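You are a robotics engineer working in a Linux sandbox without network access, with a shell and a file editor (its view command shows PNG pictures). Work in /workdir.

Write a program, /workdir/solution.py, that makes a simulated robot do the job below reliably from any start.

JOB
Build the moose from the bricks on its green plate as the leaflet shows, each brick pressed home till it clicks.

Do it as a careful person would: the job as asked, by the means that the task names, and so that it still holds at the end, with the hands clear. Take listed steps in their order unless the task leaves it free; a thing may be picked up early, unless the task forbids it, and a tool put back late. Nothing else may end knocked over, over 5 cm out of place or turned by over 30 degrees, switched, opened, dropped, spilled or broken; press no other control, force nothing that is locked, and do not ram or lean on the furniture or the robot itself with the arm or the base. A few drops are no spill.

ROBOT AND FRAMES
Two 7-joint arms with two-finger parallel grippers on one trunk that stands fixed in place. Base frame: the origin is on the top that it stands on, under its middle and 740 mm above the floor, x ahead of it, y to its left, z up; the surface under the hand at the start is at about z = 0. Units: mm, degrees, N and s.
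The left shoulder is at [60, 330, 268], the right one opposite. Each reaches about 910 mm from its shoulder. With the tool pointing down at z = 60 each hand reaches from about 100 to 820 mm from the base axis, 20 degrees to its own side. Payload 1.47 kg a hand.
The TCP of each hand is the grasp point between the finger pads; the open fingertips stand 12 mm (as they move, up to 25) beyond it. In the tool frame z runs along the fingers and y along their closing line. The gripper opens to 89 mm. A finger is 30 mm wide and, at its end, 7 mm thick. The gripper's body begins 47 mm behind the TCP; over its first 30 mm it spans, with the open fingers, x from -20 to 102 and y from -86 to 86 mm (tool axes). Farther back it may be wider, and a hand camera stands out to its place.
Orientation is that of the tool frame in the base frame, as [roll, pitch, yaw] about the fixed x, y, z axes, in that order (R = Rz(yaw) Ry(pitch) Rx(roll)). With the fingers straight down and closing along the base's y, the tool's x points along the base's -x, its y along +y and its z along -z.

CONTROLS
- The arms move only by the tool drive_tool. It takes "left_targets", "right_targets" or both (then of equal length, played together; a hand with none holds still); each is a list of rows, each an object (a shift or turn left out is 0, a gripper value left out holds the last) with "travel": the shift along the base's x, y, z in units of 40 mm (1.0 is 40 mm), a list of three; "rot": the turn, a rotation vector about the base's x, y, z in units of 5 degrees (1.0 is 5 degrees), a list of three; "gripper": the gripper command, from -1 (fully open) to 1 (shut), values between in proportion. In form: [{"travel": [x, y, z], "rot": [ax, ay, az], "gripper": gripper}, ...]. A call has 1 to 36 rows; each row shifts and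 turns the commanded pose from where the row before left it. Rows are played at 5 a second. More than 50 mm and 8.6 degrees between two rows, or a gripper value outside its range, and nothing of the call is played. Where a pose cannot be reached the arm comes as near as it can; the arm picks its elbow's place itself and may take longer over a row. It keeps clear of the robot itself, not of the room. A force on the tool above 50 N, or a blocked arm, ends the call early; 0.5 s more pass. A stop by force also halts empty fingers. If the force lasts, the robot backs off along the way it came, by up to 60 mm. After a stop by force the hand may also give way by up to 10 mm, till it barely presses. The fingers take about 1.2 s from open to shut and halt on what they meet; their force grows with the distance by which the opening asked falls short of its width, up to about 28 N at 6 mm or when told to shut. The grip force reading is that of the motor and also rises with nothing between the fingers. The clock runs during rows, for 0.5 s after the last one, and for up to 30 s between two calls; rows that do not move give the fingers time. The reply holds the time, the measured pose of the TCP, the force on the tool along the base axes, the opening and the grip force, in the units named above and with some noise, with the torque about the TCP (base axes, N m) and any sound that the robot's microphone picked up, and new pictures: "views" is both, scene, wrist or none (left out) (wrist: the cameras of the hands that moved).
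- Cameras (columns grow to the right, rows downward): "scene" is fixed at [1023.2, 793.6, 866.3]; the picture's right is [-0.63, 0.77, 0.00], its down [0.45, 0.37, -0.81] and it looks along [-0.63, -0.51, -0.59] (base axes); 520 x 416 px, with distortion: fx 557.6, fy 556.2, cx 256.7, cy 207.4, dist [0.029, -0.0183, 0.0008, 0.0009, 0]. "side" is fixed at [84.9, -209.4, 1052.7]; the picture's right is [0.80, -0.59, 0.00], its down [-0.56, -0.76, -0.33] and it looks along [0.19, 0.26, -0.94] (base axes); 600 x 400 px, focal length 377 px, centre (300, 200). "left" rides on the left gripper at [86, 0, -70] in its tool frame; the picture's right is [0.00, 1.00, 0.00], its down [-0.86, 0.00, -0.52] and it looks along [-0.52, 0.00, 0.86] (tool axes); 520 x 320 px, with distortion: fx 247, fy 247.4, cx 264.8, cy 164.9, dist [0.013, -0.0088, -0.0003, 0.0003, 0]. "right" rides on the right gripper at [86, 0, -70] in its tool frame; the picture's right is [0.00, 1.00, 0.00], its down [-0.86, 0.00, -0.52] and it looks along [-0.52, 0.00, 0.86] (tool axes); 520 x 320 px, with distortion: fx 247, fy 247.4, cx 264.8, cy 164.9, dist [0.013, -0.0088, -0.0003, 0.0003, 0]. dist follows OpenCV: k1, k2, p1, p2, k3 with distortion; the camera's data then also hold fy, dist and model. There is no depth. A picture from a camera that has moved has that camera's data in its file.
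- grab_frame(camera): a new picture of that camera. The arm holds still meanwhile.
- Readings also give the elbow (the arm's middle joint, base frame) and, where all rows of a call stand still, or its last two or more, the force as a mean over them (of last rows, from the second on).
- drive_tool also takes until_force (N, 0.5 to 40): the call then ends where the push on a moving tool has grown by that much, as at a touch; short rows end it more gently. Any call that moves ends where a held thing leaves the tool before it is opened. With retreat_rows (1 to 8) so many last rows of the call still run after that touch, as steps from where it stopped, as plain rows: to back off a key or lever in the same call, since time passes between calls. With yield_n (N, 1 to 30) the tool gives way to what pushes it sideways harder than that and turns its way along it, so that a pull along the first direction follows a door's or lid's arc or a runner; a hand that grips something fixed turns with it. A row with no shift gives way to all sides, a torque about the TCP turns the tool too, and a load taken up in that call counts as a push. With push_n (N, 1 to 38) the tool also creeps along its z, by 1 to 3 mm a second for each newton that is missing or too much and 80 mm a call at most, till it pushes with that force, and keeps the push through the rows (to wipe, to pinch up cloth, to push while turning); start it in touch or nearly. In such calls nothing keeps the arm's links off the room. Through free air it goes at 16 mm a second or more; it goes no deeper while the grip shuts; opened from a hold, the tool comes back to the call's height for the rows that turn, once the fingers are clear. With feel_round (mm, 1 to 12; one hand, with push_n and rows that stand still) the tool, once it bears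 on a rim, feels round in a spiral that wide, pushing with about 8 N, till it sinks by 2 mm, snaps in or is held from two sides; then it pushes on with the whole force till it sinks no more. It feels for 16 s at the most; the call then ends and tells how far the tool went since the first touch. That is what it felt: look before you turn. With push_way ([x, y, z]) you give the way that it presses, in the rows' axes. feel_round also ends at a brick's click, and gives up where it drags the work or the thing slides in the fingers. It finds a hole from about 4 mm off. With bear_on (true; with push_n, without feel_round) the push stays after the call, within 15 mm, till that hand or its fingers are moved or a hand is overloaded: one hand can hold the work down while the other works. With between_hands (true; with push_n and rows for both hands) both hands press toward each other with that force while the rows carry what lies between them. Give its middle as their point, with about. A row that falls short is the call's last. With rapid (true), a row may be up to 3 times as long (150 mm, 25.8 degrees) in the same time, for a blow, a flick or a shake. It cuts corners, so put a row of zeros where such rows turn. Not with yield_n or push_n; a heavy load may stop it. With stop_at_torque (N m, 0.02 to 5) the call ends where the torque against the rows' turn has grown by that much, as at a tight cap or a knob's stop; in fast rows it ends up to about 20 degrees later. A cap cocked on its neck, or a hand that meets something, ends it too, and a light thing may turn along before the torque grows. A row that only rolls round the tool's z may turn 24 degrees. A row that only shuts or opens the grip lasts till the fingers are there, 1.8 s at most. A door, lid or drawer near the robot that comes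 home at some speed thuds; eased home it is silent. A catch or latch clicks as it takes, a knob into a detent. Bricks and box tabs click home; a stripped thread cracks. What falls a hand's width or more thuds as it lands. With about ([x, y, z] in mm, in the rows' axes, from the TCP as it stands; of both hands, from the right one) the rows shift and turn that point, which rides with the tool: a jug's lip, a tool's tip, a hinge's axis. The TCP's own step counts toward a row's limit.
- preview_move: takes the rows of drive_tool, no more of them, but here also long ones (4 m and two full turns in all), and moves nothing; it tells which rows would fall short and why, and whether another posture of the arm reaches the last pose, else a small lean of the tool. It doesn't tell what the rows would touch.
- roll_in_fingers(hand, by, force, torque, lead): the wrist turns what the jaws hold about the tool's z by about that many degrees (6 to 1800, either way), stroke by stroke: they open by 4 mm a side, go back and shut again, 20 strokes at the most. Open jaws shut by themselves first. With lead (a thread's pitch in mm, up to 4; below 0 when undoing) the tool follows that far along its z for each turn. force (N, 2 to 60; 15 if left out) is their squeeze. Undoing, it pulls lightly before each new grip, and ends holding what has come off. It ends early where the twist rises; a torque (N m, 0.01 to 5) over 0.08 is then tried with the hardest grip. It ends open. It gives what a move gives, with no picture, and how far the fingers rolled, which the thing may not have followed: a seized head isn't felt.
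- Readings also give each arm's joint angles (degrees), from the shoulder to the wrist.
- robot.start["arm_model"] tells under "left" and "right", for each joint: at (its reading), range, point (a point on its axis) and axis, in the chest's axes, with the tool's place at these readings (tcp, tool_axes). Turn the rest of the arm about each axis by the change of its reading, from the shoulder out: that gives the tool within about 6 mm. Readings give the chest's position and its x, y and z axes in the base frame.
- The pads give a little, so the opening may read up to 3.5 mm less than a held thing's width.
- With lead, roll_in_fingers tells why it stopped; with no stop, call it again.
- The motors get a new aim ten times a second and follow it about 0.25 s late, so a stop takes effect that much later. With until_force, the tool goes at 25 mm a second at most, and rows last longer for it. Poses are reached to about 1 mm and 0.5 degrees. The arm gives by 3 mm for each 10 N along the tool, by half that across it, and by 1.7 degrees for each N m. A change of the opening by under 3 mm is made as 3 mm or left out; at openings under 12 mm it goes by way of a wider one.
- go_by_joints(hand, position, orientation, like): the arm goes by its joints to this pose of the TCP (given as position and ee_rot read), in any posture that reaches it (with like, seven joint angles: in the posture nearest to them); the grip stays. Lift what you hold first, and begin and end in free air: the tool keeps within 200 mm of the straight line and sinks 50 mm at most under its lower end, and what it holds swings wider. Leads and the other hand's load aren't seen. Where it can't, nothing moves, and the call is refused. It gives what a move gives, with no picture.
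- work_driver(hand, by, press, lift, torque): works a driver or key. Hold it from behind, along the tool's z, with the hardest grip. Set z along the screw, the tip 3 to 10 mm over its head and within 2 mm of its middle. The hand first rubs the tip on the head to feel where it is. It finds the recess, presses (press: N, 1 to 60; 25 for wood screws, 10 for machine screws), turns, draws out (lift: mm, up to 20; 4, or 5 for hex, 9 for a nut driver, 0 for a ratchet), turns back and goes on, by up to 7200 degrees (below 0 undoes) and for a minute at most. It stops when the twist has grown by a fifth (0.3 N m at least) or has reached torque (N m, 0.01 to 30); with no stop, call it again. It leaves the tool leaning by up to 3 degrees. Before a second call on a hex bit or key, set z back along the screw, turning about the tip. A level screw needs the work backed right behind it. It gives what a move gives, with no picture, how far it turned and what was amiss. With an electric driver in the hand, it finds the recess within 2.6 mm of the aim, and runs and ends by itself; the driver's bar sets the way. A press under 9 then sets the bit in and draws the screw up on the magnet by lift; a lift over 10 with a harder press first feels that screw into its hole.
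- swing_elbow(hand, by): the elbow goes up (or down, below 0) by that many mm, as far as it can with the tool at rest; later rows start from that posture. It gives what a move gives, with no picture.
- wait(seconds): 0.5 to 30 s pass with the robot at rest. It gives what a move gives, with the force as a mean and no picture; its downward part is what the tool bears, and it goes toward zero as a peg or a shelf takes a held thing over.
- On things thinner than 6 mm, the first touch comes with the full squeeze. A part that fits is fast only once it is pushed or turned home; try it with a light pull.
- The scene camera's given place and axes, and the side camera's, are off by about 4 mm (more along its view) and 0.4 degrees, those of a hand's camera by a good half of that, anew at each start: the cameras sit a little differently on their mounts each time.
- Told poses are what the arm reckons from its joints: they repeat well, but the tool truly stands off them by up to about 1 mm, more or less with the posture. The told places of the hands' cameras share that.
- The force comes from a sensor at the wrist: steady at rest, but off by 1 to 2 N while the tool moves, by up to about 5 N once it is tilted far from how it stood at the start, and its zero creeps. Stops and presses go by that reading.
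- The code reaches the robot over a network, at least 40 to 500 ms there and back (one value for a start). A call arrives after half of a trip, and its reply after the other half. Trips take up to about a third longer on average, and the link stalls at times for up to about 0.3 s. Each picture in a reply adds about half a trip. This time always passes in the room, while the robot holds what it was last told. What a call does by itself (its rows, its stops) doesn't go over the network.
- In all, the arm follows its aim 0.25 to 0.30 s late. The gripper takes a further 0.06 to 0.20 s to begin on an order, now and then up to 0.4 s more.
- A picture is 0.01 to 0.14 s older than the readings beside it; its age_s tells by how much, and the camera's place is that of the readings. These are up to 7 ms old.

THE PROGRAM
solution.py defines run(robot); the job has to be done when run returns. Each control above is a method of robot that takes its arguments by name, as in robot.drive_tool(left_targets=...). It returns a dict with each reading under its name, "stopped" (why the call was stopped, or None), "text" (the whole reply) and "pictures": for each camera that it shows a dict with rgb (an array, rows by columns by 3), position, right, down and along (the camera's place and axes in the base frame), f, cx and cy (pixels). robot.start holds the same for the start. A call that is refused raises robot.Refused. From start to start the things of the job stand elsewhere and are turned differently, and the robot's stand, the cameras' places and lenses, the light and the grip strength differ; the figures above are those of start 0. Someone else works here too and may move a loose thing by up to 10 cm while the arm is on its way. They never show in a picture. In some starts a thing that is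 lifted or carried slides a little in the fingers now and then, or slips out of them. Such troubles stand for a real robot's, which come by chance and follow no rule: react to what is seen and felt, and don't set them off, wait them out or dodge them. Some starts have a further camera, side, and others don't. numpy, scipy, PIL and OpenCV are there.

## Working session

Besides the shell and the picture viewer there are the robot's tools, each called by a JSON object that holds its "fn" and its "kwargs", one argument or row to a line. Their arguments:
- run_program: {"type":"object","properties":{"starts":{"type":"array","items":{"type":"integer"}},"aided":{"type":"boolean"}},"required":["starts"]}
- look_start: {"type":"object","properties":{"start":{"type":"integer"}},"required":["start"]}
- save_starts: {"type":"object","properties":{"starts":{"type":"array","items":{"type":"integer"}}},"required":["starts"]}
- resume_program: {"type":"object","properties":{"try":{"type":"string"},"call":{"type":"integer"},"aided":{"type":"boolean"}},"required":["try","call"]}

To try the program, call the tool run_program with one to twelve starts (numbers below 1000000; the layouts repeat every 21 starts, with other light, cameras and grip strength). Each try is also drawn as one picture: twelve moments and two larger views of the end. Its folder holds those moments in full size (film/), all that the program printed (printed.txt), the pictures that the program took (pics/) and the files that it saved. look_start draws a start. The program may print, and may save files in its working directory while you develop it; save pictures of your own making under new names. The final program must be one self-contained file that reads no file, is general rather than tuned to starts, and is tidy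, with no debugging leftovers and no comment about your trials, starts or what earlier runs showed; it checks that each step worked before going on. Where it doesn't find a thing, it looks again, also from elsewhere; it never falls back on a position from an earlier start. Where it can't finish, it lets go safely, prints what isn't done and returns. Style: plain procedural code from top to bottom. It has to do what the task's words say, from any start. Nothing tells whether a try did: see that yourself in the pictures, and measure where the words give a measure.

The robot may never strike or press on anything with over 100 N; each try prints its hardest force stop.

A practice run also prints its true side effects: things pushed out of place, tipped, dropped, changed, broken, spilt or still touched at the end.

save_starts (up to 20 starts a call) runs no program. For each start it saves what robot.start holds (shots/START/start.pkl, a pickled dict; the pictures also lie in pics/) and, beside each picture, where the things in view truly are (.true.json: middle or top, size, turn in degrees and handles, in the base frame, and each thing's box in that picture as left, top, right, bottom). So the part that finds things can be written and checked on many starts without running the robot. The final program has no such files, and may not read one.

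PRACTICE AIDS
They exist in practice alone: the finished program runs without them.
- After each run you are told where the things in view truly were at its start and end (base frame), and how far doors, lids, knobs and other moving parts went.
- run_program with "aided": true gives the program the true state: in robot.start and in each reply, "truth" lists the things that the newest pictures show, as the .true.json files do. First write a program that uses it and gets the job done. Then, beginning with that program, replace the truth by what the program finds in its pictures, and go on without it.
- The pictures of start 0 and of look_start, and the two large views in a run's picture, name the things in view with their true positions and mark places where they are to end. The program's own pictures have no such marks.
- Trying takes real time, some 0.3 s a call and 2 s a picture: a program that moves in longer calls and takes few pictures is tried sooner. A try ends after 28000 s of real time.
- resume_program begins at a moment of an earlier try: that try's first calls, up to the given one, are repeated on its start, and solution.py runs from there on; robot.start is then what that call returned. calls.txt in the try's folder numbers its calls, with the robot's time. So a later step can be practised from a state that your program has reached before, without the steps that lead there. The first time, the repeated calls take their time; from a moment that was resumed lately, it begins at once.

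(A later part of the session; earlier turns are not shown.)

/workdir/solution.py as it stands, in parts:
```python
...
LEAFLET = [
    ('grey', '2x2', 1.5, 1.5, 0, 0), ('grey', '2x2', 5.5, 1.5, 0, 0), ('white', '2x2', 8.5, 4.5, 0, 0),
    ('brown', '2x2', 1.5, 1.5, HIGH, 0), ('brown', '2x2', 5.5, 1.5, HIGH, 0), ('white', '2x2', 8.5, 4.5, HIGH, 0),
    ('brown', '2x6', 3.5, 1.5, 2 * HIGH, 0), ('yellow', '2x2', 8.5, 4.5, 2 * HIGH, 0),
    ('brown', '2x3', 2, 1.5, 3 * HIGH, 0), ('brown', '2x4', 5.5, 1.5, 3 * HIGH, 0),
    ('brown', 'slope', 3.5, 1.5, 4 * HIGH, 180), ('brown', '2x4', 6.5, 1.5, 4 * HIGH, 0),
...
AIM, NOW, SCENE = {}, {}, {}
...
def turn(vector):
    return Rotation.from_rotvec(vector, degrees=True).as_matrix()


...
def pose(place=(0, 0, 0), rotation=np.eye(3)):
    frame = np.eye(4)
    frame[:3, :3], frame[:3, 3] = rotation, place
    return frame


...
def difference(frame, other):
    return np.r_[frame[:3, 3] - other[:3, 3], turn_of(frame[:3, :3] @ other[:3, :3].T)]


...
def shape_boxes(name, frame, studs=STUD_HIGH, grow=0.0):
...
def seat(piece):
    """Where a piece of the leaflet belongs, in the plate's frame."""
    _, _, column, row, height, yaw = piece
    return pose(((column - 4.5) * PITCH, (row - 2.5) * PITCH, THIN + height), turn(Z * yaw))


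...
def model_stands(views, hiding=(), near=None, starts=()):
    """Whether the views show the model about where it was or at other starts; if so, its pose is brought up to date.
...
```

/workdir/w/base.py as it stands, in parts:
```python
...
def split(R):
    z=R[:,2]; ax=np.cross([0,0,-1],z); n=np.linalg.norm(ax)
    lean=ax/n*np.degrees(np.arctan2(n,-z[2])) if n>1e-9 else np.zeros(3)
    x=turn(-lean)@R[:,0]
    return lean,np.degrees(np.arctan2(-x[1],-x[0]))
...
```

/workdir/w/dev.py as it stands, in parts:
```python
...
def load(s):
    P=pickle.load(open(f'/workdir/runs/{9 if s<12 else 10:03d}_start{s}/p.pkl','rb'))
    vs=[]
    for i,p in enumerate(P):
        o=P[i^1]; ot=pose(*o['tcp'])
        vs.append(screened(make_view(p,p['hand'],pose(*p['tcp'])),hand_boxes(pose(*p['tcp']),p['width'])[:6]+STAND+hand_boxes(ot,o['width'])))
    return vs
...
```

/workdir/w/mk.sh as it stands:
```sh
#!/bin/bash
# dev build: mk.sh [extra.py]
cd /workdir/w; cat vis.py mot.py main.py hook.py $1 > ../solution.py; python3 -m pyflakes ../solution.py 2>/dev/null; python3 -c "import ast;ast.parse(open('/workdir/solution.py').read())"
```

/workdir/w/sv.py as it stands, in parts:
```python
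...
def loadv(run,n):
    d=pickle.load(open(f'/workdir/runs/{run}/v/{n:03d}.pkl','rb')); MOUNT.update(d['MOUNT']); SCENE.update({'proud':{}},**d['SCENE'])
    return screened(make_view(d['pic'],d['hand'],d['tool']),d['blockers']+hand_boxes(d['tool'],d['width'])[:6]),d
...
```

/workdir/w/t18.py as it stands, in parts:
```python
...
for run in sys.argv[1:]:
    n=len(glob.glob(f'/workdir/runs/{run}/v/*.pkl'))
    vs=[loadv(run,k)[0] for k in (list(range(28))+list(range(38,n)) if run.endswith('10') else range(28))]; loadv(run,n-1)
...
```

```bash
cd /workdir/w && sed -n 470,930p main.py
```

```text
            if feasible(plan, thing):
                SCENE['tried'].append((plan['hand'], start))
                return plan
            tried.append((plan['hand'], start))
            if len(tried) == most:
                break
    return None


def feasible(plan, thing):
    """Whether the arm can follow a plan from where it stands."""
    hand, start = plan['hand'], thing['pose'] @ plan['grip']
    above, over = backed(start, LOOK), raised(plan['end'], HOVER)
    load = {'shape': thing['shape'], 'grip': plan['held']}
    make_ready(hand)
    there = route(hand, AIM[hand], above, plan['opening'], None, obstacles())
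    onward = route(hand, backed(start, LIFT), over, plan['span'], load, obstacles(thing))
    good = bool(there and onward) and in_reach(hand, there + [start, backed(start, LIFT)] + onward + [plan['end']])
    if not good: note('   no', hand[0], np.round(posture(hand, start)).astype(int), round(plan['wide'] - plan['span']), NOW['preview'][NOW['preview'].find('(row'):][1:70].replace('the arm would ', '') if there and onward else (bool(there), bool(onward)))  #dev
    return good


# ---------------------------------------------------------------- handling

def refit(thing, views):
    """A loose thing's pose by close views, and how well they bear it out: as a mean, and as a sum."""
    shape = SHAPES[thing['shape']]
    leaning = grounded(shape, thing['pose'], SCENE['mat']) is None
    freedom = [4, 4, 2, 4, 4, 8] if leaning else [5, 5, 0.5, 0.2, 0.2, 10]
    frame = refine(views, shape['edges'], thing['pose'], freedom, (4, 3, 2, 1.5, 1, 1, 0.7))
    score, mean = evidence(views, shape['edges'], frame)
    return frame, mean, score


def recognise(thing, view):
    """Bring a thing's pose up to date by a close view; tells whether it can be trusted."""
    view = screened(view, model_boxes(SCENE['plate'], grow=2)[1:])
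    frame, mean, score = refit(thing, [view])
    checked, thing['checked'] = thing['checked'], False
    rivals = [] if checked else guesses([view], middle_of(SHAPES[thing['shape']], thing['pose']), SCENE['mat'])
    note('  seen', np.round(difference(frame, thing['pose']), 1), '%.2f %.0f' % (mean, score), against(thing['shape'], frame), checked, ['%s %.0f' % (r['shape'], r['score']) for r in sorted(rivals, key=lambda r: -r['score']) if overlap(r, thing)][:2])  #dev
    rivals = [rival for rival in rivals if overlap(rival, thing) and not coincide(rival, thing['shape'], frame)]
    if mean > 0.12 and not any(rival['score'] > 1.2 * score and rival['mean'] > mean for rival in rivals):
        thing['pose'] = thing['options'][thing['shape']]['pose'] = frame
        return True
    return checked and mean > -0.1


def coincide(guess, name, frame):
    hull = SHAPES[name]['hull']
    apart = np.linalg.norm(apply(guess['pose'], hull)[:, None] - apply(frame, hull), axis=-1)
    return guess['shape'] == name and apart.min(0).max() < 3.5


def holding(hand):
    return hand in SCENE['load'] and width_of(hand) > SCENE['load'][hand]['span'] - 5


def descend(hand, grip, short):
    """Bring the open fingers down round a piece; they may meet the ground so much short of the grip."""
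    if not drive(hand, [backed(grip, 24)]):
        return False
    if drive(hand, [grip], step=5, until_force=4):
        return True
    return np.linalg.norm(difference(AIM[hand], grip)[:3]) < short and drive(hand, [backed(AIM[hand], 1.5)])


def pick(plan, thing):
    """Take a loose thing as planned; tells whether the hand holds it."""
    hand, expected = plan['hand'], thing['pose']
    SCENE['hand'] = hand
    if not travel(hand, backed(expected @ plan['grip'], LOOK), plan['opening']):
        return False
    view = look(hand)
    if not recognise(thing, view):
        forget(thing)
        look_around(expected[:3, 3], 150, [view])
        return False
    change = difference(thing['pose'], expected)
    if np.linalg.norm(change[:3]) > 6 or np.linalg.norm(change[3:]) > 8:
        return False
    forget(thing)
    start = thing['pose'] @ plan['grip']
    if descend(hand, start, 0.3 * SHAPES[thing['shape']]['height']):
        set_width(hand, max(plan['span'] - 8, 0))
        if abs(width_of(hand) - plan['span'] + 1) > 1.5 or NOW['reading'][hand + '_gripper_force'] < 20 or len(SCENE['built']) == 0: note('  shut', width_of(hand), NOW['reading'][hand + '_gripper_force'], force_of(hand))  #dev
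        if plan['span'] - 3.5 < width_of(hand) < plan['wide'] + 1.5:
            SCENE['load'][hand] = dict(thing, grip=squared(inverse(tool_of(hand)) @ thing['pose'], plan['held']), span=plan['span'])
            return drive(hand, [backed(start, LIFT)], step=25)
        set_width(hand, plan['opening'])
    drive(hand, [backed(AIM[hand], 45)])
    look_around(expected[:3, 3], 150)
    return False


def forget(thing):
    SCENE['loose'] = [other for other in SCENE['loose'] if other is not thing]


def squared(seen, planned):
    """The pads centre a piece and square it; along them it stays where it was."""
    change = difference(seen, planned)
    return nudged(planned, change * [1, 0, 1, 0, 1, 0])


def fit_load(view, load):
    """The held piece's pose in the tool's frame, looked for farther off if it has slid or tipped between the pads."""
    edges, tool, fits = SHAPES[load['shape']]['edges'], view['tool'], []
    pads = pose(Z * (finger_reach(load['span']) - 6))
    for slide, sink, tip in [(0, 0, 0), (4, 0, 0), (-4, 0, 0), (0, 4, 0), (8, 0, 0), (-8, 0, 0), (0, 0, 12), (0, 0, -12)]:
        start = tool @ pads @ pose((slide, 0, sink), turn(Y * tip)) @ inverse(pads) @ load['grip']
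        frame = refine([view], edges, start, [3, 1, 0.7, 0.3, 2, 0.3], (2, 1.5, 1, 1, 0.7), axes=tool[:3, :3])
        fits.append((evidence([view], edges, frame)[1] - 0.12 * bool(fits), inverse(tool) @ frame))
    mean, grip = max(fits, key=lambda fit: fit[0])
    note('  load', np.round(difference(grip, load['grip']), 1), np.round([f[0] for f in fits], 2) if mean < 0.3 or mean > fits[0][0] else '%.2f' % mean)  #dev
    return grip


def sidestep(piece):
    """The way, in the plate's frame, that leads a piece away from a neighbour in its own layer."""
    for other in SCENE['built']:
        apart = seat(piece)[:3, 3] - seat(other)[:3, 3]
        if abs(apart[1]) + abs(apart[2]) < 1 and abs(apart[0]) < SHAPES[piece[1]]['half'][0] + SHAPES[other[1]]['half'][0] + 1:
            return unit(apart)
    return np.zeros(3)


def studs_under(piece):
    """The studs that take a piece, in the plate's frame."""
    studs = []
    for name, frame in [('plate', pose())] + [(other[1], seat(other)) for other in SCENE['built']]:
        studs += list(apply(frame, SHAPES[name]['studs']))
    studs = np.array(studs)
    return studs[(np.abs(studs[:, 2] - seat(piece)[2, 3]) < 1) & (footprint(SHAPES[piece[1]], seat(piece), studs) < 0)]


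def bears(piece):
    """Whether another piece of the model stands on this one."""
    studs = apply(seat(piece), SHAPES[piece[1]]['studs'])
    return any(np.linalg.norm(studs - stud, axis=1).min() < 1 for other in SCENE['built'] for stud in studs_under(other))


def twin_of(piece):
    return ANTLERS[ANTLERS.index(piece) ^ 1]


def push_home(hand, seated, pivot, limits, joints, enough, rocks):
    """Press toward a pose in short steps, free of side force, and rock a little at the end, till so many pieces have clicked
    or the tool is low enough. Tells its height over the pose, or None if it met nothing.
    The force goes from the first limit to the second only as the studs enter."""
    normal, start, zero = SCENE['plate'][:3, 2], tool_of(hand)[:3, 3], force_of(hand)
    outward = turn(Z * posture(hand, seated)[1]) @ X
    rocks, height = list(rocks), (start - seated[:3, 3]) @ normal
    depth, slant = height - max(-1.5, 5 - limits[1] / 2.8, 3.3 - 10 * (limits[0] == limits[1])), min(limits[0] / 15, 1.2)
    force, rock, hardest = np.zeros(3), np.zeros(3), 0
    log = []  #dev
    for _ in range(24):
        aside = 0.25 * force - 0.6 * (tool_of(hand)[:3, 3] - start) - slant * outward
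        step = aside - normal * (aside @ normal + depth)
        went = command(hand, [pose(pivot + step, turn(rock)) @ pose(-pivot) @ AIM[hand]], step=3.5)
        height, force, rock = (tool_of(hand) - seated)[:3, 3] @ normal, force_of(hand) - zero, np.zeros(3)
        limit, hardest = np.interp(-height, [-ENTERED - 0.25, -ENTERED + 0.25], limits), max(hardest, force @ normal)
        if not log: at = (inverse(seated) @ tool_of(hand))[:2, 3]  #dev
        log.append(('%.1f/%.0f' if limits[0] > 9 else '%.1f/%.1f') % (height, force @ normal) + 'r' * int(0 < len(rocks) < len(ROCKS)) + NOW['sounds'][6:].upper())  #dev
        if not went or NOW['joints'] >= joints or 'pop' in NOW['sounds'] or height < enough or np.linalg.norm(force[:2]) > 4 + limit / 7:
            break
        if force @ normal > 0.87 * limit:
            if not rocks or height > 2:
                break
            rock = 0.7 * rocks.pop(0)
        depth = np.clip(0.4 * (limit - force @ normal), 0, 3.4)
        slant = 0.25 * depth
    note('  push', ' '.join(log), 'at', np.round(at, 1), 'drift', np.round(tool_of(hand)[:2, 3] - start[:2], 1), np.round(force[:2], 1))  #dev
    command(hand, [pose(tool_of(hand)[:3, 3] + 0.15 * force * [1, 1, 0], seated[:3, :3])], step=6)
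    return height if hardest > 1.2 else None


def push_for(piece):
    """The force limits for a held piece, the height where its push ends, the height where it is on its studs, and the aims to try.
    A hard push on one antler would pry the thin plate off, so antlers are felt onto their studs and later pressed home in pairs."""
    firm = min(14 + 3.2 * len(studs_under(piece)), 38)
    if piece not in ANTLERS:
        return ((firm, firm), 2.4, 2.8, RETRIES) if piece[1] == 'flat' else ((firm, firm), -4, 2.2, RETRIES)
    aims = [FEELER] + [(along - 0.4, across) for along, across in RETRIES + WIDER]
    return ((1.8, 4.8), 2.2, ENTERED, aims) if piece[1] == 'slope' else ((1.8, 6), 0.9, 3.1, aims)


def line_up(hand, piece, tops=None):
    """Measure the held piece and the model by a look; tops is the tool's height when the piece bears on the tops of its studs."""
    view, load = look(hand), SCENE['load'][hand]
    if not holding(hand):
        return False
    grip = fit_load(view, load)
    if np.linalg.norm(difference(grip, load['grip'])[3:]) > 6:
        load['grip'] = grip
        return False
    if not model_stands([view], shape_boxes(piece[1], view['tool'] @ grip, grow=0.5), seat(piece)[:3, 3]):
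        drive(hand, [raised(AIM[hand], 40)], step=20)
        inspect_model([hand])
        return False
    frame = view['tool'] @ pose(grip[:3, 3], load['grip'][:3, :3])
    if tops is not None:
        frame[2, 3] = (SCENE['plate'] @ seat(piece))[2, 3] + STUD_HIGH + view['tool'][2, 3] - tops
        frame = refine([view], SHAPES[piece[1]]['edges'], frame, [2, 2, 0.05, 0.1, 0.1, 0.3], (1.5, 1, 1, 0.7))
        note('  bearing', np.round(difference(frame, SCENE['plate'] @ seat(piece)), 1), np.round(difference(inverse(view['tool']) @ frame, load['grip']), 1))  #dev
    load['grip'] = pose((inverse(view['tool']) @ frame)[:3, 3], load['grip'][:3, :3])
    return True


def press_on(plan, piece):
    """Carry the held piece to its seat and push it onto its studs; tells whether it is on them."""
    hand = plan['hand']
    load, tops = SCENE['load'][hand], -np.inf
    load['grip'] = load['grip'] @ plan['spin']
    limits, enough, on_studs, aims = push_for(piece)

    def tool_at(height, aside=0.0):
        return SCENE['plate'] @ pose(Z * height + aside * sidestep(piece)) @ seat(piece) @ inverse(load['grip'])

    if not (travel(hand, tool_at(HOVER)) and line_up(hand, piece) and ease_down(hand, tool_at(HOVER, 2), tool_at(8.5, 2))):
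        return False
    checkpoint('press', plan=plan, piece=piece)  #dev
    for aim in aims:
        above = tool_at(7.5 if aim is FEELER else 7) @ pose((*aim, 0))
        if not drive(hand, [above], step=10):
            return False
        home_in(hand, above)
        joints = NOW['joints'] = min(NOW['joints'], len(SCENE['built']))
        pivot, clicks = apply(SCENE['plate'], studs_under(piece).mean(0)), NOW['clicks']
        if piece in ANTLERS:
            height = push_home(hand, tool_at(0), pivot, (2, 2) if aim is FEELER else limits, joints + 1, enough, [])
        else:
            height = push_home(hand, tool_at(0), pivot, limits, len(SCENE['built']) + 1, enough, ROCKS)
        if height is None or not holding(hand):
            return False
        if NOW['clicks'] > clicks and height < ENTERED or height < on_studs and aim is not FEELER:
            SCENE['built'].append(piece)
            if NOW['clicks'] == clicks:
                SCENE['proud'][piece] = max(height, 0)
            set_width(hand, load['span'] + 7)
            del SCENE['load'][hand]
            drive(hand, [raised(AIM[hand], 35)], step=20)
            return True
        tops = max(tops, tool_at(height)[2, 3])
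        if NOW['joints'] < joints or not line_up(hand, piece, tops):
            return False
    return False


def ease_down(hand, start, end):
    """Lower the hand toward the model so slowly that a touch does no harm; tells whether the way was free."""
    return drive(hand, [start], step=20) and drive(hand, [end], step=3, until_force=3)


def hover_over(grips, width):
    """Bring a hand over one of these poses on the model and check the model's place by a look; tells the hand and the pose."""
    options = [(hand, grip, SCENE['plate'] @ grip) for hand in SIDE for grip in grips]
    options = [(effort(hand, tool) + abs(posture(hand, tool)[3] - posture(hand, AIM[hand])[3]) / 60 + 3 * (hand != SCENE['hand']), hand, grip)
               for hand, grip, tool in options if within_reach(hand, tool) and hand not in SCENE['load']]
    for _, hand, grip in sorted(options, key=lambda option: option[0]):
        make_ready(hand)
        if travel(hand, SCENE['plate'] @ raised(grip, HOVER), width):
            SCENE['hand'] = hand
            set_width(hand, width)
            if model_stands([look(hand)], near=grip[:3, 3]):
                return hand, grip
            inspect_model()
    return None, None


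def thumb_press(piece, joints):
    """Press on a piece of the model with the fingertips, on an antler together with its twin, till so many pieces have clicked."""
    grips, width = thumb_grips(piece)
    hand, grip = hover_over(grips, width)
    if hand is None:
        return
    pressed = [piece, twin_of(piece)] if piece in ANTLERS else [piece]
    seated, limit = SCENE['plate'] @ grip, min(20 + 3.2 * len(studs_under(piece)) * len(pressed), 40)
    height, clicks = None, NOW['clicks']
    if ease_down(hand, backed(seated, HOVER), backed(seated, 8)):
        rocks = [] if piece in ANTLERS else ROCKS
        height = push_home(hand, seated, apply(seated, Z * finger_reach(width)), (limit, limit), joints, -3.5, rocks)
    drive(hand, [raised(AIM[hand], 35)], step=20)
    for one in pressed:
        unclicked = SCENE['proud'].pop(one, None) is not None
        if NOW['clicks'] == clicks and not bears(one) and (unclicked or NOW['joints'] < clicks_due()) and (height is None or height > 3):
            strike_off(one, height)


def strike_off(piece, height):
    """Count a piece as loose again: it stands on the tops of its studs, or, with no height, it is gone from its seat."""
    note('  STRUCK', LEAFLET.index(piece), height)  #dev
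    SCENE['built'].remove(piece)
    if height is not None:
        guess = {'shape': piece[1], 'pose': SCENE['plate'] @ raised(seat(piece), STUD_HIGH), 'score': 1, 'mean': 0.25}
        SCENE['loose'].append(dict(guess, options={piece[1]: guess}, tint=np.log(COLOURS[piece[0]]), checked=True))


def clicks_due():
    """How many pieces should have clicked by now; a lone antler may wait for its twin."""
    return len(SCENE['built']) - sum(piece in ANTLERS and twin_of(piece) not in SCENE['built'] for piece in SCENE['proud'])


def secure():
    """Press on the model, the newest piece first, till each piece has clicked."""
    newest = SCENE['built'][::-1]
    for piece in newest[:1] + newest + newest[:2]:
        if NOW['joints'] < clicks_due() and piece in SCENE['built'] and (piece not in ANTLERS or twin_of(piece) in SCENE['built']):
            thumb_press(piece, clicks_due())


def plate_site():
    """A pose for the plate wholly on the mat, near by and clear of the loose things, or None."""
    plate, shape, rated = SCENE['plate'], SHAPES['plate'], []
    points = np.concatenate([apply(thing['pose'], SHAPES[thing['shape']]['hull']) for thing in SCENE['loose']] + [np.zeros((1, 3))])
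    for place, more in product(grid_points((250, -240), (390, 250), 15, MAT).reshape(-1, 3), (0, 12, -12, 24, -24)):
        site = pose(place, turn(Z * (yaw_of(plate) + more)))
        free = footprint(shape, site, points).min()
        if free > 10 and off_mat(SCENE['mat'], apply(site, corners(shape))).max() < 0:
            rated.append((np.linalg.norm(place - plate[:3, 3]) + abs(more) - 3 * min(free, 25), site))
    return min(rated, key=lambda item: item[0])[1] if rated else None


def shift_plate():
    """A plate that lies across the mat's edge tips under a push, so it is carried onto the mat by the newest brick on it."""
    piece, site = SCENE['built'][-1], plate_site()
    if site is None:
        return
    span = 2 * SHAPES[piece[1]]['half'][1]
    grips = [seat(piece) @ grip for grip in building_grips(piece)]
    hand, grip = hover_over([grip for grip in grips if room(SCENE['plate'] @ grip, span + 4, span + 10, obstacles()) > 1], span + 10)
    note('  shift', hand, np.round(difference(site, SCENE['plate'])))  #dev
    if hand is None:
        return
    start, end = SCENE['plate'] @ grip, site @ grip
    way = [raised(start, LIFT + MAT), raised(end, LIFT), raised(end, 8)]
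    if in_reach(hand, [start] + way) and descend(hand, start, 0):
        set_width(hand, span - 8)
        if abs(width_of(hand) - span + 1) < 2.5 and drive(hand, way, step=12):
            drive(hand, [raised(end, -3)], step=2, until_force=2)
        SCENE['plate'] = levelled(tool_of(hand) @ inverse(grip))
        set_width(hand, span + 10)
    drive(hand, [raised(AIM[hand], LIFT)], step=20)
    inspect_model()


def put_down(hand, end):
    """Set the held piece down on a free spot."""
    load = SCENE['load'][hand]
    shape = SHAPES[load['shape']]
    if not travel(hand, raised(end, HOVER)) or not drive(hand, [raised(end, 8)], step=20):
        return
    drive(hand, [raised(end, -3)], step=2, until_force=2)
    frame = tool_of(hand) @ load['grip']
    set_width(hand, width_of(hand) + 11)
    del SCENE['load'][hand]
    drive(hand, [backed(AIM[hand], LIFT)], step=20)
    load['pose'] = resting(shape, (end @ load['grip'])[:3, :3], middle_of(shape, frame), MAT)
    load['options'] = {load['shape']: dict(load['options'][load['shape']], pose=load['pose'], score=load['score'])}
    SCENE['loose'].append(load)


def free_hand(hand):
    """After a step that failed: set down what the hand still holds, or look for what it has lost."""
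    load = SCENE['load'][hand]
    drive(hand, [raised(AIM[hand], 30)], step=15)
    if holding(hand):
        load['pose'] = AIM[hand] @ load['grip']
        lean = leans_for(load['shape'], load['grip'])[0]
        end, _ = setting_down(hand, load['shape'], load['grip'], load['span'], lean, free_spots(load), obstacles())
        if end is not None:
            put_down(hand, end)
    if hand in SCENE['load'] and not holding(hand):
        note('  LOST', np.round(AIM[hand][:3, 3]))  #dev
        del SCENE['load'][hand]
        look_around(AIM[hand][:3, 3], 180)
        if load['shape'] in in_doubt():
            inspect_model()


def in_the_way(piece, thing, parts):
    """A loose thing that keeps a piece, with so many parts of the hand, from its seat, or None."""
    end = SCENE['plate'] @ seat(piece) @ building_grips(piece)[0]
    boxes = hand_boxes(end, 2 * SHAPES[piece[1]]['half'][1] + 7)[:parts] + shape_boxes(piece[1], SCENE['plate'] @ seat(piece))
    return next((other for other in SCENE['loose'] if other is not thing and gaps(boxes, shape_boxes(other['shape'], other['pose'])).min() < 2), None)


def move_aside(thing):
    """Take a thing to a free spot, turning it upright if need be; tells whether there was a way to."""
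    plan = (first_feasible(moving_plans(thing, 1), thing, 30) or first_feasible(moving_plans(thing, 0), thing, 50)
            or first_feasible(moving_plans(thing, 0, (14, -14)), thing, 50))
    if plan: note('  move', thing['shape'], plan['hand'], np.round(posture(plan['hand'], thing['pose'] @ plan['grip'])).astype(int), round(plan['wide'] - plan['span']), np.round(plan['end'][:3, 3]), NOW['reading']['clock'])  #dev
    if plan and pick(plan, thing):
        put_down(plan['hand'], plan['end'])
    return plan is not None


def next_step():
    """One try at the next piece of the leaflet; tells whether it is on the model."""
    for hand in list(SCENE['load']):
        free_hand(hand)
        secure()
    overhang = off_mat(SCENE['mat'], apply(SCENE['plate'], corners(SHAPES['plate']))).max()
    if overhang > 15 and 0 < len(SCENE['built']) <= min(NOW['joints'], 7):
        shift_plate()
    if sort_out()[0] is None:
        inspect_model()
    piece, thing = to_build()[0], sort_out()[0]
    if thing is None:
        look_everywhere()
        return False
    if grounded(SHAPES[thing['shape']], thing['pose'], SCENE['mat']) is None and move_aside(thing):
        return False
    plan = first_feasible(building_plans(thing, piece), thing, 5) if in_the_way(piece, thing, 0) is None else None
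    note(LEAFLET.index(piece), *piece[:2], np.round(thing['pose'][:3, 3]), plan and '%s %.1f' % (plan['hand'], plan['cost']), 't', NOW['reading']['clock'], int(_tm.time() - _T0))  #dev
    if plan is None:
        thing = in_the_way(piece, thing, 6) or thing
        near = [other for other in SCENE['loose'] if other is not thing and np.linalg.norm(difference(other['pose'], thing['pose'])[:2]) < 90]
        if not any(move_aside(other) for other in [thing] + near):
            SCENE['tried'].clear()
            forget(thing)
            look_around(thing['pose'][:3, 3], 80)
        return False
    if not (pick(plan, thing) and press_on(plan, piece)):
        return False
    SCENE['tried'].clear()
    secure()
    return piece in SCENE['built']


def run(robot):
    NOW.update(robot=robot, reading=robot.start, joints=0, clicks=0)
    AIM.update({hand: tool_of(hand) for hand in SIDE})
    SCENE.update(loose=[], built=[], proud={}, tried=[], load={}, hand='left')
    if not resume() and not take_stock():  #dev: if not take_stock():
        print('Not done: the green plate was not found, so nothing is built.')
        return
    failures = 0
    for _ in range(8 * len(LEAFLET)):
        checkpoint('step')  #dev
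        if not to_build() or failures == 12:
            break
        failures = 0 if next_step() else failures + 1
    for hand in list(SCENE['load']):
        free_hand(hand)
    if not to_build():
        thumb_press(LEAFLET[-1], np.inf)
        secure()
    for hand in SIDE:
        park(hand)
    for piece in to_build():
        print('Not done: the %s %s piece is not on the model.' % piece[:2])
    if NOW['joints'] < len(SCENE['built']):
        print('Not done: %d of the pieces on the model did not click.' % (len(SCENE['built']) - NOW['joints']))
    final_check()  #dev
```

```bash
cd /workdir/w && cat sv.py sv2.py t22.py t30.py exp.py ed.py; ls ../runs | tr '\n' ' '; df -h /workdir | tail -1
```

```text
# show stored views with overlays: sv.py run_dir n1 n2 ...
import sys,pickle; sys.path.insert(0,'/workdir')
from solution import *
def loadv(run,n):
    d=pickle.load(open(f'/workdir/runs/{run}/v/{n:03d}.pkl','rb')); MOUNT.update(d['MOUNT']); SCENE.update({'proud':{}},**d['SCENE'])
    return screened(make_view(d['pic'],d['hand'],d['tool']),d['blockers']+hand_boxes(d['tool'],d['width'])[:6]),d
def draw(view,items=(),z=2,gamma=.6,crop=None):
    im=cv2.resize(((view['rgb'][...,::-1]/255)**gamma*255).astype(np.uint8),None,fx=z,fy=z,interpolation=cv2.INTER_CUBIC)
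    for edges,frame,boxes,col in items:
        for u in (outline(view,edges,frame,boxes)[1]+.5)*z-.5: cv2.circle(im,(int(round(u[0]*16)),int(round(u[1]*16))),12,col,-1,cv2.LINE_AA,4)
    return im if crop is None else im[crop[1]*z:crop[3]*z,crop[0]*z:crop[2]*z]
def grid(ims,n):
    ims=ims+[ims[0]*0]*(-len(ims)%n)
    cv2.imwrite('/workdir/w/a.png',np.vstack([np.hstack(ims[i:i+n]) for i in range(0,len(ims),n)]))
if __name__=='__main__':
    ims=[]
    for n in sys.argv[2:]:
        v,d=loadv(sys.argv[1],int(n.rstrip('o')))
        items=[]
        if n.endswith('o'):
            items=[(model_edges(),SCENE['plate'],model_boxes(SCENE['plate'],studs=0,grow=-.5),(255,0,255))]
            items+=[(SHAPES[t['shape']]['edges'],t['pose'],(),(0,255,255)) for t in SCENE['loose']]
            items+=[(SHAPES[l['shape']]['edges'],v['tool']@l['grip'],(),(255,255,0)) for h,l in SCENE['load'].items() if h==v['hand']]
        ims.append(draw(v,items,z=2,crop=(90,20,430,320)))
    grid(ims,2)
import sys; from sv import *
ims=[]
for a in sys.argv[1:]:
    r,n=a.split(':'); r=r if '_' in r else '018_start'+r
    v,d=loadv(r,int(n.rstrip('o')))
    items=[]
    if n.endswith('o'):
        items=[(model_edges(),SCENE['plate'],model_boxes(SCENE['plate'],studs=0,grow=-.5),(255,0,255))]
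        items+=[(SHAPES[l['shape']]['edges'],v['tool']@l['grip'],(),(255,255,0)) for h,l in SCENE['load'].items() if h==v['hand']]
    im=draw(v,items,z=2,crop=(140,40,390,320)); cv2.putText(im,a,(5,20),0,.7,(255,255,255),2); ims.append(im)
grid(ims,3)
from sv import *
import solution as S, time
S.note=lambda *a: print(*a)
for r,ns in [(44,[100]),(44,[101,102,103]),(47,[99]),(47,[100,101,102]),(48,[121]),(48,[122,123,124])]:
    L=[loadv('018_start%d'%r,n) for n in ns]; vs=[l[0] for l in L]; d=L[-1][1]
    S.NOW['truth']=d['truth']; t=time.time()
    hid=[b for h,l in SCENE['load'].items() if h==vs[0]['hand'] for b in shape_boxes(l['shape'],vs[0]['tool']@l['grip'],grow=.5)] if len(vs)==1 else ()
    print(r,ns,len(SCENE['built']))
    print(model_stands(vs,hid) if len(vs)==1 else find_model(vs),'%.1fs'%(time.time()-t))
import sys,pickle,cv2,numpy as np
ims=[]
for r,n in [(2,76),(2,77),(2,78),(13,90),(13,91),(13,92),(5,85),(5,86),(5,87),(2,80),(3,71),(5,97)]:
    d=pickle.load(open(f'/workdir/runs/017_start{r}/v/{n:03d}.pkl','rb')); p=d['pic']
    T=[t for t in d['truth'] if t['tilt']>40 or 25<t['centre'][2]<36 and t['foot_top_z'][0]>17]
    print(r,n,[(t['name'],t['centre'],t['tilt']) for t in T])
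    im=p['rgb'][...,::-1]
    c=np.array([260,160])
    if T:
        q=np.array(T[0]['centre'])-p['position']; c=np.array([p['cx']+p['f']*q@p['right']/(q@p['along']),p['cy']+p['f']*q@p['down']/(q@p['along'])])
    im=cv2.getRectSubPix(np.ascontiguousarray(im),(74,74),tuple(map(float,c))); im=cv2.resize(((im/255)**.6*255).astype(np.uint8),None,fx=5,fy=5,interpolation=cv2.INTER_CUBIC)
    cv2.putText(im,f'{r}:{n}',(5,20),0,.7,(255,255,255),2); ims.append(im)
cv2.imwrite('a.png',np.vstack([np.hstack(ims[i:i+4]) for i in range(0,12,4)]))
def run(robot):
    s = int(_os.getcwd().split('start')[-1])
    NOW.update(robot=robot, reading=robot.start, joints=0)
    AIM.update({hand: tool_of(hand) for hand in SIDE})
    SCENE.update(loose=[], built=[], fallen=set(), load={}, hand='left')
    take_stock()
    LEAFLET[:] = [('brown', '2x6', 3.5, 1.5, 0, 0), ('beige', 'round', 6, 1, HIGH, 0), ('beige', 'round', 1, 2, HIGH, 0)]
    ANTLERS[:] = []
    rng = np.random.default_rng(s)
    real = press_on
    def probe(plan, piece):
        if piece[1] != 'round': return real(plan, piece)
        hand = plan['hand']; load, target = SCENE['load'][hand], seat(piece)
        load['grip'] = load['grip'] @ plan['spin']
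        tool_at = lambda h: SCENE['plate'] @ pose(Z * h) @ target @ inverse(load['grip'])
        def line():
            view = look(hand); grip = fit_load(view, load)
            model_stands([view], shape_boxes(piece[1], view['tool'] @ grip, grow=0.5), target[:3, 3])
            load['grip'] = pose(grip[:3, 3], load['grip'][:3, :3])
        if not travel(hand, tool_at(HOVER)): return False
        line()
        for k in range(28):
            r, a = 1.5 * np.sqrt(rng.uniform()) * (k > 0), rng.uniform(0, 6.283)
            sh = pose((r * np.cos(a), r * np.sin(a), 0))
            drive(hand, [tool_at(7) @ sh], step=10); home_in(hand, tool_at(7) @ sh)
            z, p0 = force_of(hand), tool_of(hand); seated = tool_at(0); out = turn(Z * posture(hand, seated)[1]) @ X
            h = p0[2, 3] - seated[2, 3]
            command(hand, [pose(-0.4 * out - Z * (h - 2.4)) @ AIM[hand]], step=3.5)
            o0, o1 = (inverse(seated) @ p0)[:3, 3], (inverse(seated) @ tool_of(hand))[:3, 3]
            f = (force_of(hand) - z) @ seated[:3, :3]
            note('PROBE', s, LEAFLET.index(piece), hand, *np.round(np.r_[o0[:2], o1[:2], -o1[2], f, (out @ seated[:3, :3])[:2]], 2))
            if k > 20 and -o1[2] < 3.3: break
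            drive(hand, [raised(AIM[hand], 6)])
            if -o1[2] < 3.8: drive(hand, [tool_at(HOVER)]); line()
        push_home(hand, tool_at(0), apply(SCENE['plate'], studs_under(piece).mean(0)), 8, len(SCENE['built']) + 1, -4)
        set_width(hand, load['span'] + 7); del SCENE['load'][hand]; drive(hand, [raised(AIM[hand], 35)], step=20)
        NOW['joints'] = len(SCENE['built']) + 1
        return True
    globals()['press_on'] = probe
    for _ in range(9):
        if to_build(): next_step()
    final_check()
import re
def sub(f,a,b,n=1):
    s=open(f).read(); assert s.count(a)>=1,(f,a); assert n==0 or s.count(a)==n,(f,a,s.count(a)); open(f,'w').write(s.replace(a,b))
def fn(f,name,new):
    """replace a top-level function by new text (may be several functions or empty)"""
    s=open(f).read(); m=re.search(r'^def %s\(.*?(?=^def |^# ---|\Z)'%name,s,re.S|re.M); assert m,name
    tail=m.end()==len(s)
    open(f,'w').write(s[:m.start()]+(new.strip('\n')+('\n' if tail else '\n\n\n') if new.strip() else '')+s[m.end():])
V,M,A='vis.py','mot.py','main.py'
003_start0 004_start0 005_start2 006_start2 007_start1 008_start1 009_start0 009_start1 009_start10 009_start11 009_start2 009_start3 009_start4 009_start5 009_start6 009_start7 009_start8 009_start9 010_start12 010_start13 010_start14 010_start15 010_start16 010_start17 010_start18 010_start19 010_start20 011_start13 012_start13 013_start13 014_start13 015_start13 016_start0 016_start1 016_start13 016_start2 016_start3 016_start5 016_start6 016_start7 017_start1 017_start10 017_start11 017_start13 017_start16 017_start2 017_start20 017_start3 017_start5 017_start7 017_start8 017_start9 018_start10 018_start42 018_start43 018_start44 018_start45 018_start46 018_start47 018_start48 018_start49 018_start50 018_start53 018_start62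 019_start10 019_start13 019_start42 019_start44 019_start47 019_start49 020_start51 020_start54 020_start55 020_start56 020_start57 020_start58 020_start59 020_start60 020_start61 020_start67 020_start74 020_start83 /dev/vda        252G  4.9G   77G   6% /
```

```bash
cd /workdir/w && ./mk.sh && cat > t31.py <<'E'
# model_stands on saved hover views
from sv import *
import solution as S, time, glob, sys
out=[]
S.note=lambda *a: out.append(' '.join(str(x) for x in a))
rng=np.random.default_rng(int(sys.argv[1]))
for run in sys.argv[2:]:
    N=len(glob.glob(f'/workdir/runs/{run}/v/*.pkl'))
    for n in range(36,N):
        d=pickle.load(open(f'/workdir/runs/{run}/v/{n:03d}.pkl','rb'))
        sc=d['SCENE']
        if d['hand'] not in sc['load']: continue
        todo=[p for p in LEAFLET if p not in sc['built']]
        if not todo: continue
        tgt=sc['plate']@seat(todo[0])
        l=sc['load'][d['hand']]
        if np.linalg.norm((d['tool']@l['grip'])[:3,3]-tgt[:3,3])>40: continue
        v,d=loadv(run,n); S.NOW['truth']=d['truth']
        hid=shape_boxes(l['shape'],v['tool']@l['grip'],grow=.5)
        p0=SCENE['plate']; out.clear(); t=time.time()
        ok=model_stands([v],hid,seat(todo[0])[:3,3]); p1=SCENE['plate']; t=time.time()-t
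        line=f"{run} {n} b{len(sc['built'])} {ok} {t:.1f}s "+' | '.join(o.strip() for o in out)
        # perturbed
        res=[]
        for k in range(1):
            a=rng.uniform(0,6.28); r=rng.uniform(8,100)
            SCENE['plate']=pose((r*np.cos(a),r*np.sin(a),0))@p1@pose(rotation=turn(Z*rng.uniform(-25,25)*rng.uniform())); out.clear()
            ok=model_stands([v],hid,seat(todo[0])[:3,3])
            e=np.linalg.norm(difference(SCENE['plate'],p1)[:2])
            res.append('%d:%s'%(r,'-' if not ok else 'found' if e<1.5 else 'WRONG')+' '+' '.join(o.split('] ',1)[1][:10] for o in out))
        print(line.replace('v-1 ',''),'||',res,flush=True)
E
(OMP_NUM_THREADS=1 python3 t31.py 1 020_start60 020_start67 020_start51 020_start55 > o0.txt 2>&1 &) ; OMP_NUM_THREADS=1 timeout 560 python3 t31.py 2 020_start54 020_start56 020_start58 020_start83 > o1.txt 2>&1; sleep 5; head -60 o0.txt | cut -c1-230; wc -l o0.txt o1.txt
```

```text
020_start60 37 b0 True 0.0s model [-0.1  0.   0.1  0.   0.   0.1] 0.54 0.42 err [0.0, -0.0, 0.4] 0.1 || ['95:- -0.19 -0.1 -0.09 v-1']
020_start60 48 b1 True 0.0s model [-0.7 -1.5  0.2 -0.1  0.   0.1] 0.49 0.21 err [0.3, -0.5, 0.5] 0.1 || ['46:WRONG -0.01 0.02 0.21 v-1']
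020_start60 50 b2 True 0.0s model [ 0.3  0.5  0.3 -0.1 -0.  -0.3] 0.43 0.22 err [-0.3, -0.0, 0.6] -0.1 || ['10:found -0.14 -0.0 0.43 v-1 e']
020_start60 52 b3 True 0.0s model [ 0.   0.6  0.3  0.   0.  -0.2] 0.51 0.16 err [-0.3, -0.4, 0.6] -0.3 || ['80:- -0.16 -0.0 0.12 v-1']
020_start60 54 b4 True 0.0s model [ 1.2  0.4  0.2  0.  -0.1 -0. ] 0.47 0.12 err [-0.1, 0.0, 0.5] -0.3 || ['45:- -0.25 -0.2 -0.03 v-1 ']
020_start60 56 b5 True 0.0s model [ 0.6  0.3  0.1 -0.   0.  -0.1] 0.46 0.14 err [-0.5, 0.3, 0.4] -0.4 || ['33:- -0.21 -0.1 0.13 v-1']
020_start60 58 b6 True 0.0s model [ 0.4 -0.8  0.1 -0.   0.  -0. ] 0.43 0.24 err [-0.0, -0.4, 0.4] -0.4 || ['74:- -0.22 -0.2 -0.05 v-1']
020_start60 60 b7 True 0.1s model [ 0.3  0.2  0.2 -0.  -0.  -0. ] 0.41 0.23 err [0.2, -0.2, 0.5] -0.5 || ['97:- -0.21 -0.2 -0.13 v-1']
020_start60 62 b8 True 0.0s model [ 0.2  0.9  0.1 -0.1 -0.1  0.1] 0.28 0.01 err [0.5, 0.8, 0.4] -0.3 || ['79:- -0.23 -0.2 -0.14 v-1']
020_start60 65 b9 True 0.1s model [ 0.4 -0.4 -0.1 -0.  -0.  -0.1] 0.35 0.09 err [-0.2, 0.3, 0.2] -0.4 || ['56:- -0.22 -0.1 -0.13 v-1']
020_start60 67 b10 True 0.1s model [ 0.8  0.   0.7 -0.3 -0.2 -0.2] 0.23 0.07 err [-0.4, 1.4, 1.0] 0.4 || ['86:- -0.21 -0.1 -0.14 v-1']
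020_start60 69 b11 True 0.6s model [-1.9 -5.9  0.1 -0.  -0.  -3.9] -0.08 0.02 err [-7.3, 9.9, 0.4] -3.7 | sought [  5.7 -15.3   0.2  -0.    0.    0.3] 0.42 err [0.4, 0.5, 0.5] 0.4 || ['54:- -0.27 -0.2 -0.10 v-1']
020_start60 71 b11 True 0.1s model [ 0.  -0.3 -0.2  0.   0.   0.2] 0.41 0.03 err [0.4, -0.8, 0.1] 0.6 || ['83:- -0.22 -0.2']
020_start60 73 b11 True 0.1s model [-0.4  0.5  0.4 -0.   0.1 -0.6] 0.25 0.08 err [0.0, 0.7, 0.7] -0.0 || ['81:- -0.22 -0.2 -0.15 v-1']
020_start60 75 b11 True 0.1s model [ 0.4 -0.8 -0.1 -0.1  0.   0.1] 0.21 0.07 err [0.4, -0.1, 0.2] 0.0 || ['87:- -0.19 -0.1 -0.03 v-1']
020_start60 77 b11 True 0.1s model [ 1.3 -2.  -0.1 -0.  -0.   0.3] 0.40 0.03 err [0.6, -0.1, 0.2] 0.4 || ['8:found -0.08 -0.1 0.40 v-1 e']
020_start60 79 b11 True 0.1s model [ 0.2  0.5 -0.1 -0.   0.1 -0.5] 0.25 0.10 err [-0.1, 0.4, 0.2] -0.1 || ['33:found -0.23 -0.2 0.21 v-1 e']
020_start67 37 b0 True 0.0s model [-0.2  0.1  0.5  0.   0.  -0. ] 0.37 0.27 err [-0.9, 0.6, 0.8] 0.3 || ['96:- -0.17 -0.1']
020_start67 39 b1 True 0.0s model [ 0.3  0.9  0.6  0.   0.  -0.1] 0.34 0.08 err [-0.6, 0.5, 0.9] 0.2 || ['46:- -0.22 -0.2 0.08 v-1']
020_start67 41 b2 True 0.1s model [ 0.2  0.8  0.3  0.1 -0.1  0.1] 0.47 0.25 err [-0.3, 0.3, 0.6] 0.3 || ['92:- -0.24 -0.2 -0.10 v-1']
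020_start67 43 b3 True 0.0s model [-0.1  0.9 -0.   0.1  0.   0.2] 0.43 0.12 err [-0.4, 0.3, 0.3] 0.4 || ['30:found -0.24 -0.1 0.43 v-1 e']
020_start67 46 b4 True 0.0s model [ 0.5 -0.6  0.2  0.   0.2  0.3] 0.40 0.22 err [0.1, 0.6, 0.5] -0.3 || ['13:found -0.24 -0.2 0.40 v-1 e']
020_start67 48 b5 True 0.0s model [ 0.2  0.9  0.2 -0.1  0.1 -0.1] 0.50 0.17 err [-0.8, 0.6, 0.5] -0.4 || ['37:found -0.23 -0.1 0.50 v-1 e']
020_start67 50 b6 True 0.0s model [ 0.4 -0.5 -0.   0.   0.  -0.1] 0.47 0.25 err [-0.4, 0.0, 0.3] 0.5 || ['8:found -0.10 -0.1 0.47 v-1 e']
020_start67 53 b7 True 0.1s model [ 0.9 -0.8  0.3  0.  -0.   0.1] 0.45 0.25 err [-0.5, 0.2, 0.6] 0.6 || ['66:- -0.05 -0.0']
020_start67 55 b8 True 0.0s model [ 0.1 -0.3 -0.   0.  -0.  -0.1] 0.37 0.17 err [-0.4, -0.1, 0.3] 0.5 || ['47:- -0.23 -0.2 -0.02 v-1']
020_start67 57 b9 True 0.1s model [-1.5  0.1  0.1 -0.1 -0.   0. ] 0.22 0.03 err [-0.9, 1.0, 0.4] -0.4 || ['39:- -0.22 -0.2 -0.13 v-1']
020_start67 59 b10 True 0.1s model [ 0.8 -0.1 -0.1 -0.1  0.2  0.1] 0.31 0.12 err [-0.1, 0.8, 0.2] 0.7 || ['30:- -0.27 -0.1 0.00 v-1']
020_start67 62 b11 True 0.1s model [-0.5 -0.1  0.2 -0.   0.1 -0.2] 0.38 0.09 err [-0.5, 0.7, 0.5] -0.6 || ['78:- -0.25 -0.2 -0.16 v-1']
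020_start67 64 b12 True 0.1s model [-0.3  1.2 -0.3  0.   0.1 -0. ] 0.39 0.15 err [0.2, 0.8, -0.0] 0.4 || ['46:- -0.22 -0.2 -0.06 v-1']
020_start67 66 b13 True 0.1s model [-2.2 -0.7  0.2 -0.1  0.1  0.1] 0.32 0.09 err [-1.0, 0.1, 0.5] 0.5 || ['85:- -0.24 -0.1 -0.14 v-1']
020_start67 68 b14 True 0.7s model [1.9 0.1 0.7 0.1 0.  0.5] 0.12 -0.06 err [-1.1, 1.2, 1.0] 0.0 || ['41:- -0.18 -0.1 -0.06 v-1 ']
020_start67 73 b14 True 0.1s model [ 2.5 -0.2  0.4 -0.1  0.1 -0. ] 0.33 0.04 err [-0.5, 0.9, 0.7] -0.5 || ['36:- -0.19 -0.1 -0.04 v-1 ']
020_start67 81 b15 True 0.1s model [ 0.5 -0.3  0.5 -0.   0.1 -0.1] 0.38 0.06 err [-0.8, 0.1, 0.8] 0.5 || ['79:- -0.18 -0.1 -0.11 v-1']
020_start67 82 b15 True 0.1s model [-0.1 -0.   0.4 -0.1  0.2  0. ] 0.37 0.08 err [-0.9, 0.2, 0.7] 0.5 || ['92:- -0.27 -0.1 -0.01 v-1']
020_start67 83 b15 True 0.1s model [ 0.3 -0.2  0.3  0.   0.2  0.1] 0.38 0.04 err [-0.6, -0.1, 0.6] -0.4 || ['52:- -0.22 -0.1 -0.13 v-1']
020_start67 84 b15 True 0.1s model [ 0.1  1.3  0.3 -0.   0.2  0.1] 0.37 0.06 err [-0.6, 0.2, 0.6] -0.3 || ['80:- -0.19 -0.2']
020_start67 88 b16 True 0.1s model [ 0.3 -0.4 -0.1  0.2  0.1  0.1] 0.35 -0.05 err [-0.7, -0.7, 0.2] 0.5 || ['21:found -0.24 -0.2 0.35 v-1 e']
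020_start67 89 b16 True 0.1s model [ 0.3  0.5  0.2  0.6 -0.  -0.1] 0.31 -0.06 err [-0.4, -0.3, 0.5] 0.5 || ['85:- -0.24 -0.2 -0.18 v-1']
020_start67 90 b16 True 0.1s model [-0.1 -0.   0.5  0.6  0.1  0. ] 0.31 -0.10 err [-0.5, -0.3, 0.8] 0.5 || ['44:- -0.22 -0.1 -0.11 v-1 ']
020_start67 91 b16 True 0.1s model [0.2 0.  0.1 0.7 0.  0. ] 0.30 -0.09 err [-0.3, -0.3, 0.4] 0.6 || ['97:- -0.19 -0.1 -0.14 v-1']
020_start67 92 b16 True 0.1s model [-0.3 -0.3  0.3  0.6  0.   0. ] 0.30 -0.08 err [-0.7, -0.6, 0.6] 0.6 || ['36:- -0.24 -0.1 -0.08 v-1 ']
020_start67 93 b16 True 0.1s model [-0.1  0.3  0.3  0.6  0.1  0. ] 0.31 -0.10 err [-0.8, -0.3, 0.6] 0.6 || ['98:- -0.22 -0.2 -0.14 v-1']
020_start67 94 b16 True 0.1s model [ 0.1 -0.1  0.6  0.6  0.1 -0.1] 0.31 -0.07 err [-0.7, -0.4, 0.9] 0.5 || ['43:- -0.16 -0.1 -0.05 v-1 ']
020_start67 95 b16 True 0.1s model [-0.1 -0.1  0.8  0.6  0.1  0. ] 0.29 -0.09 err [-0.8, -0.5, 1.1] 0.5 || ['53:- -0.20 -0.1 -0.11 v-1']
020_start67 96 b16 True 0.1s model [ 0.2  0.4  0.1  0.7  0.  -0. ] 0.28 -0.08 err [-0.6, -0.1, 0.4] 0.5 || ['48:- -0.21 -0.2 -0.12 v-1']
020_start67 102 b16 True 0.1s model [-0.8  0.3  0.4  0.6  0.   0. ] 0.24 -0.10 err [-1.3, 0.2, 0.7] 0.6 || ['35:- -0.15 -0.1']
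020_start51 38 b0 True 0.0s model [ 0.2 -0.1 -0.1  0.   0.  -0.2] 0.43 0.31 err [0.1, -0.4, 0.2] 0.2 || ['63:- -0.25 -0.2 0.04 v-1']
020_start51 40 b1 True 0.0s model [-0.4 -0.5 -0.1  0.  -0.   0.1] 0.49 0.40 err [-0.3, -0.9, 0.2] 0.3 || ['77:- -0.23 -0.2 -0.12 v-1']
020_start51 42 b2 True 0.0s model [ 0.1 -0.4  0.3 -0.1  0.   0.1] 0.46 0.19 err [-0.2, -0.3, 0.6] 0.4 || ['51:- -0.20 -0.0 -0.03 v-1']
020_start51 44 b3 True 0.1s model [-0.1  0.5  0.2  0.  -0.  -0.2] 0.55 0.18 err [-0.3, 0.2, 0.5] 0.2 || ['43:- -0.17 -0.1 0.11 v-1']
020_start51 45 b3 True 0.0s model [0.9 0.7 0.3 0.  0.1 0. ] 0.57 0.22 err [-0.4, -0.1, 0.6] 0.2 || ['75:- -0.25 -0.2 -0.10 v-1']
020_start51 47 b4 True 0.0s model [ 0.6  0.1  0.4 -0.  -0.  -0.2] 0.49 0.15 err [-0.8, -0.0, 0.7] -0.0 || ['31:- -0.17 -0.2 -0.12 v-1 ']
020_start51 48 b4 True 0.0s model [-0.8 -0.2  0.6 -0.1 -0.   0.2] 0.53 0.14 err [-0.5, -0.2, 0.9] 0.2 || ['79:- -0.22 -0.2 -0.14 v-1']
020_start51 50 b5 True 0.0s model [-0.2 -1.4  0.1 -0.1  0.1 -0.1] 0.53 0.17 err [0.3, -0.6, 0.4] 0.0 || ['25:found -0.24 -0.1 0.53 v-1 e']
020_start51 53 b6 True 0.0s model [ 0.6 -0.3 -0.4 -0.  -0.1  0. ] 0.47 0.24 err [-0.1, 0.1, -0.1] 0.1 || ['95:- -0.18 -0.2']
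020_start51 55 b7 True 0.1s model [ 0.4 -0.4  0.1 -0.  -0.1 -0.5] 0.49 0.28 err [-0.7, -0.3, 0.4] -0.5 || ['73:- -0.21 -0.2 -0.10 v-1']
020_start51 58 b8 True 0.0s model [ 0.5 -0.2 -0.  -0.1 -0.1 -0.1] 0.39 0.14 err [-0.2, -0.5, 0.3] -0.6 || ['24:found -0.15 -0.1 0.39 v-1 e']
020_start51 60 b9 True 0.1s model [-0.3  0.3  0.1 -0.1 -0.1 -0.1] 0.47 0.10 err [-0.5, -0.2, 0.4] 0.3 || ['96:- -0.19 -0.2']
020_start51 62 b9 True 0.1s model [-0.3  0.3  0.1 -0.1 -0.  -0.1] 0.46 0.09 err [-0.5, -0.2, 0.4] 0.3 || ['85:- -0.25 -0.1 -0.08 v-1']
  146 o0.txt
  148 o1.txt
  294 total
```

```bash
cd /workdir/w && cat o0.txt o1.txt | grep -E "WRONG|False|sought" | cut -c1-250; cat o0.txt o1.txt | sed -E 's/.*model \[[^]]*\] ([-0-9.]+) ([-0-9.]+).*\|\|.*/\1/' | sort -n | head -20 | tr '\n' ' '
```

```text
020_start60 48 b1 True 0.0s model [-0.7 -1.5  0.2 -0.1  0.   0.1] 0.49 0.21 err [0.3, -0.5, 0.5] 0.1 || ['46:WRONG -0.01 0.02 0.21 v-1']
020_start60 69 b11 True 0.6s model [-1.9 -5.9  0.1 -0.  -0.  -3.9] -0.08 0.02 err [-7.3, 9.9, 0.4] -3.7 | sought [  5.7 -15.3   0.2  -0.    0.    0.3] 0.42 err [0.4, 0.5, 0.5] 0.4 || ['54:- -0.27 -0.2 -0.10 v-1']
020_start55 38 b0 True 0.0s model [-0.7 -0.7 -0.5  0.1 -0.  -0.4] 0.52 0.43 err [1.0, -0.4, -0.2] 0.3 || ['32:WRONG -0.16 -0.1 0.40 v-1']
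020_start58 49 b5 True 0.1s model [ 0.6  0.1  0.3  0.1 -0.1  0. ] 0.51 0.21 err [0.3, 0.2, 0.6] 0.3 || ['50:WRONG -0.20 -0.1 0.23 v-1']
-0.08 0.12 0.18 0.19 0.20 0.20 0.20 0.20 0.20 0.20 0.20 0.21 0.21 0.22 0.22 0.22 0.22 0.22 0.23 0.23 
```

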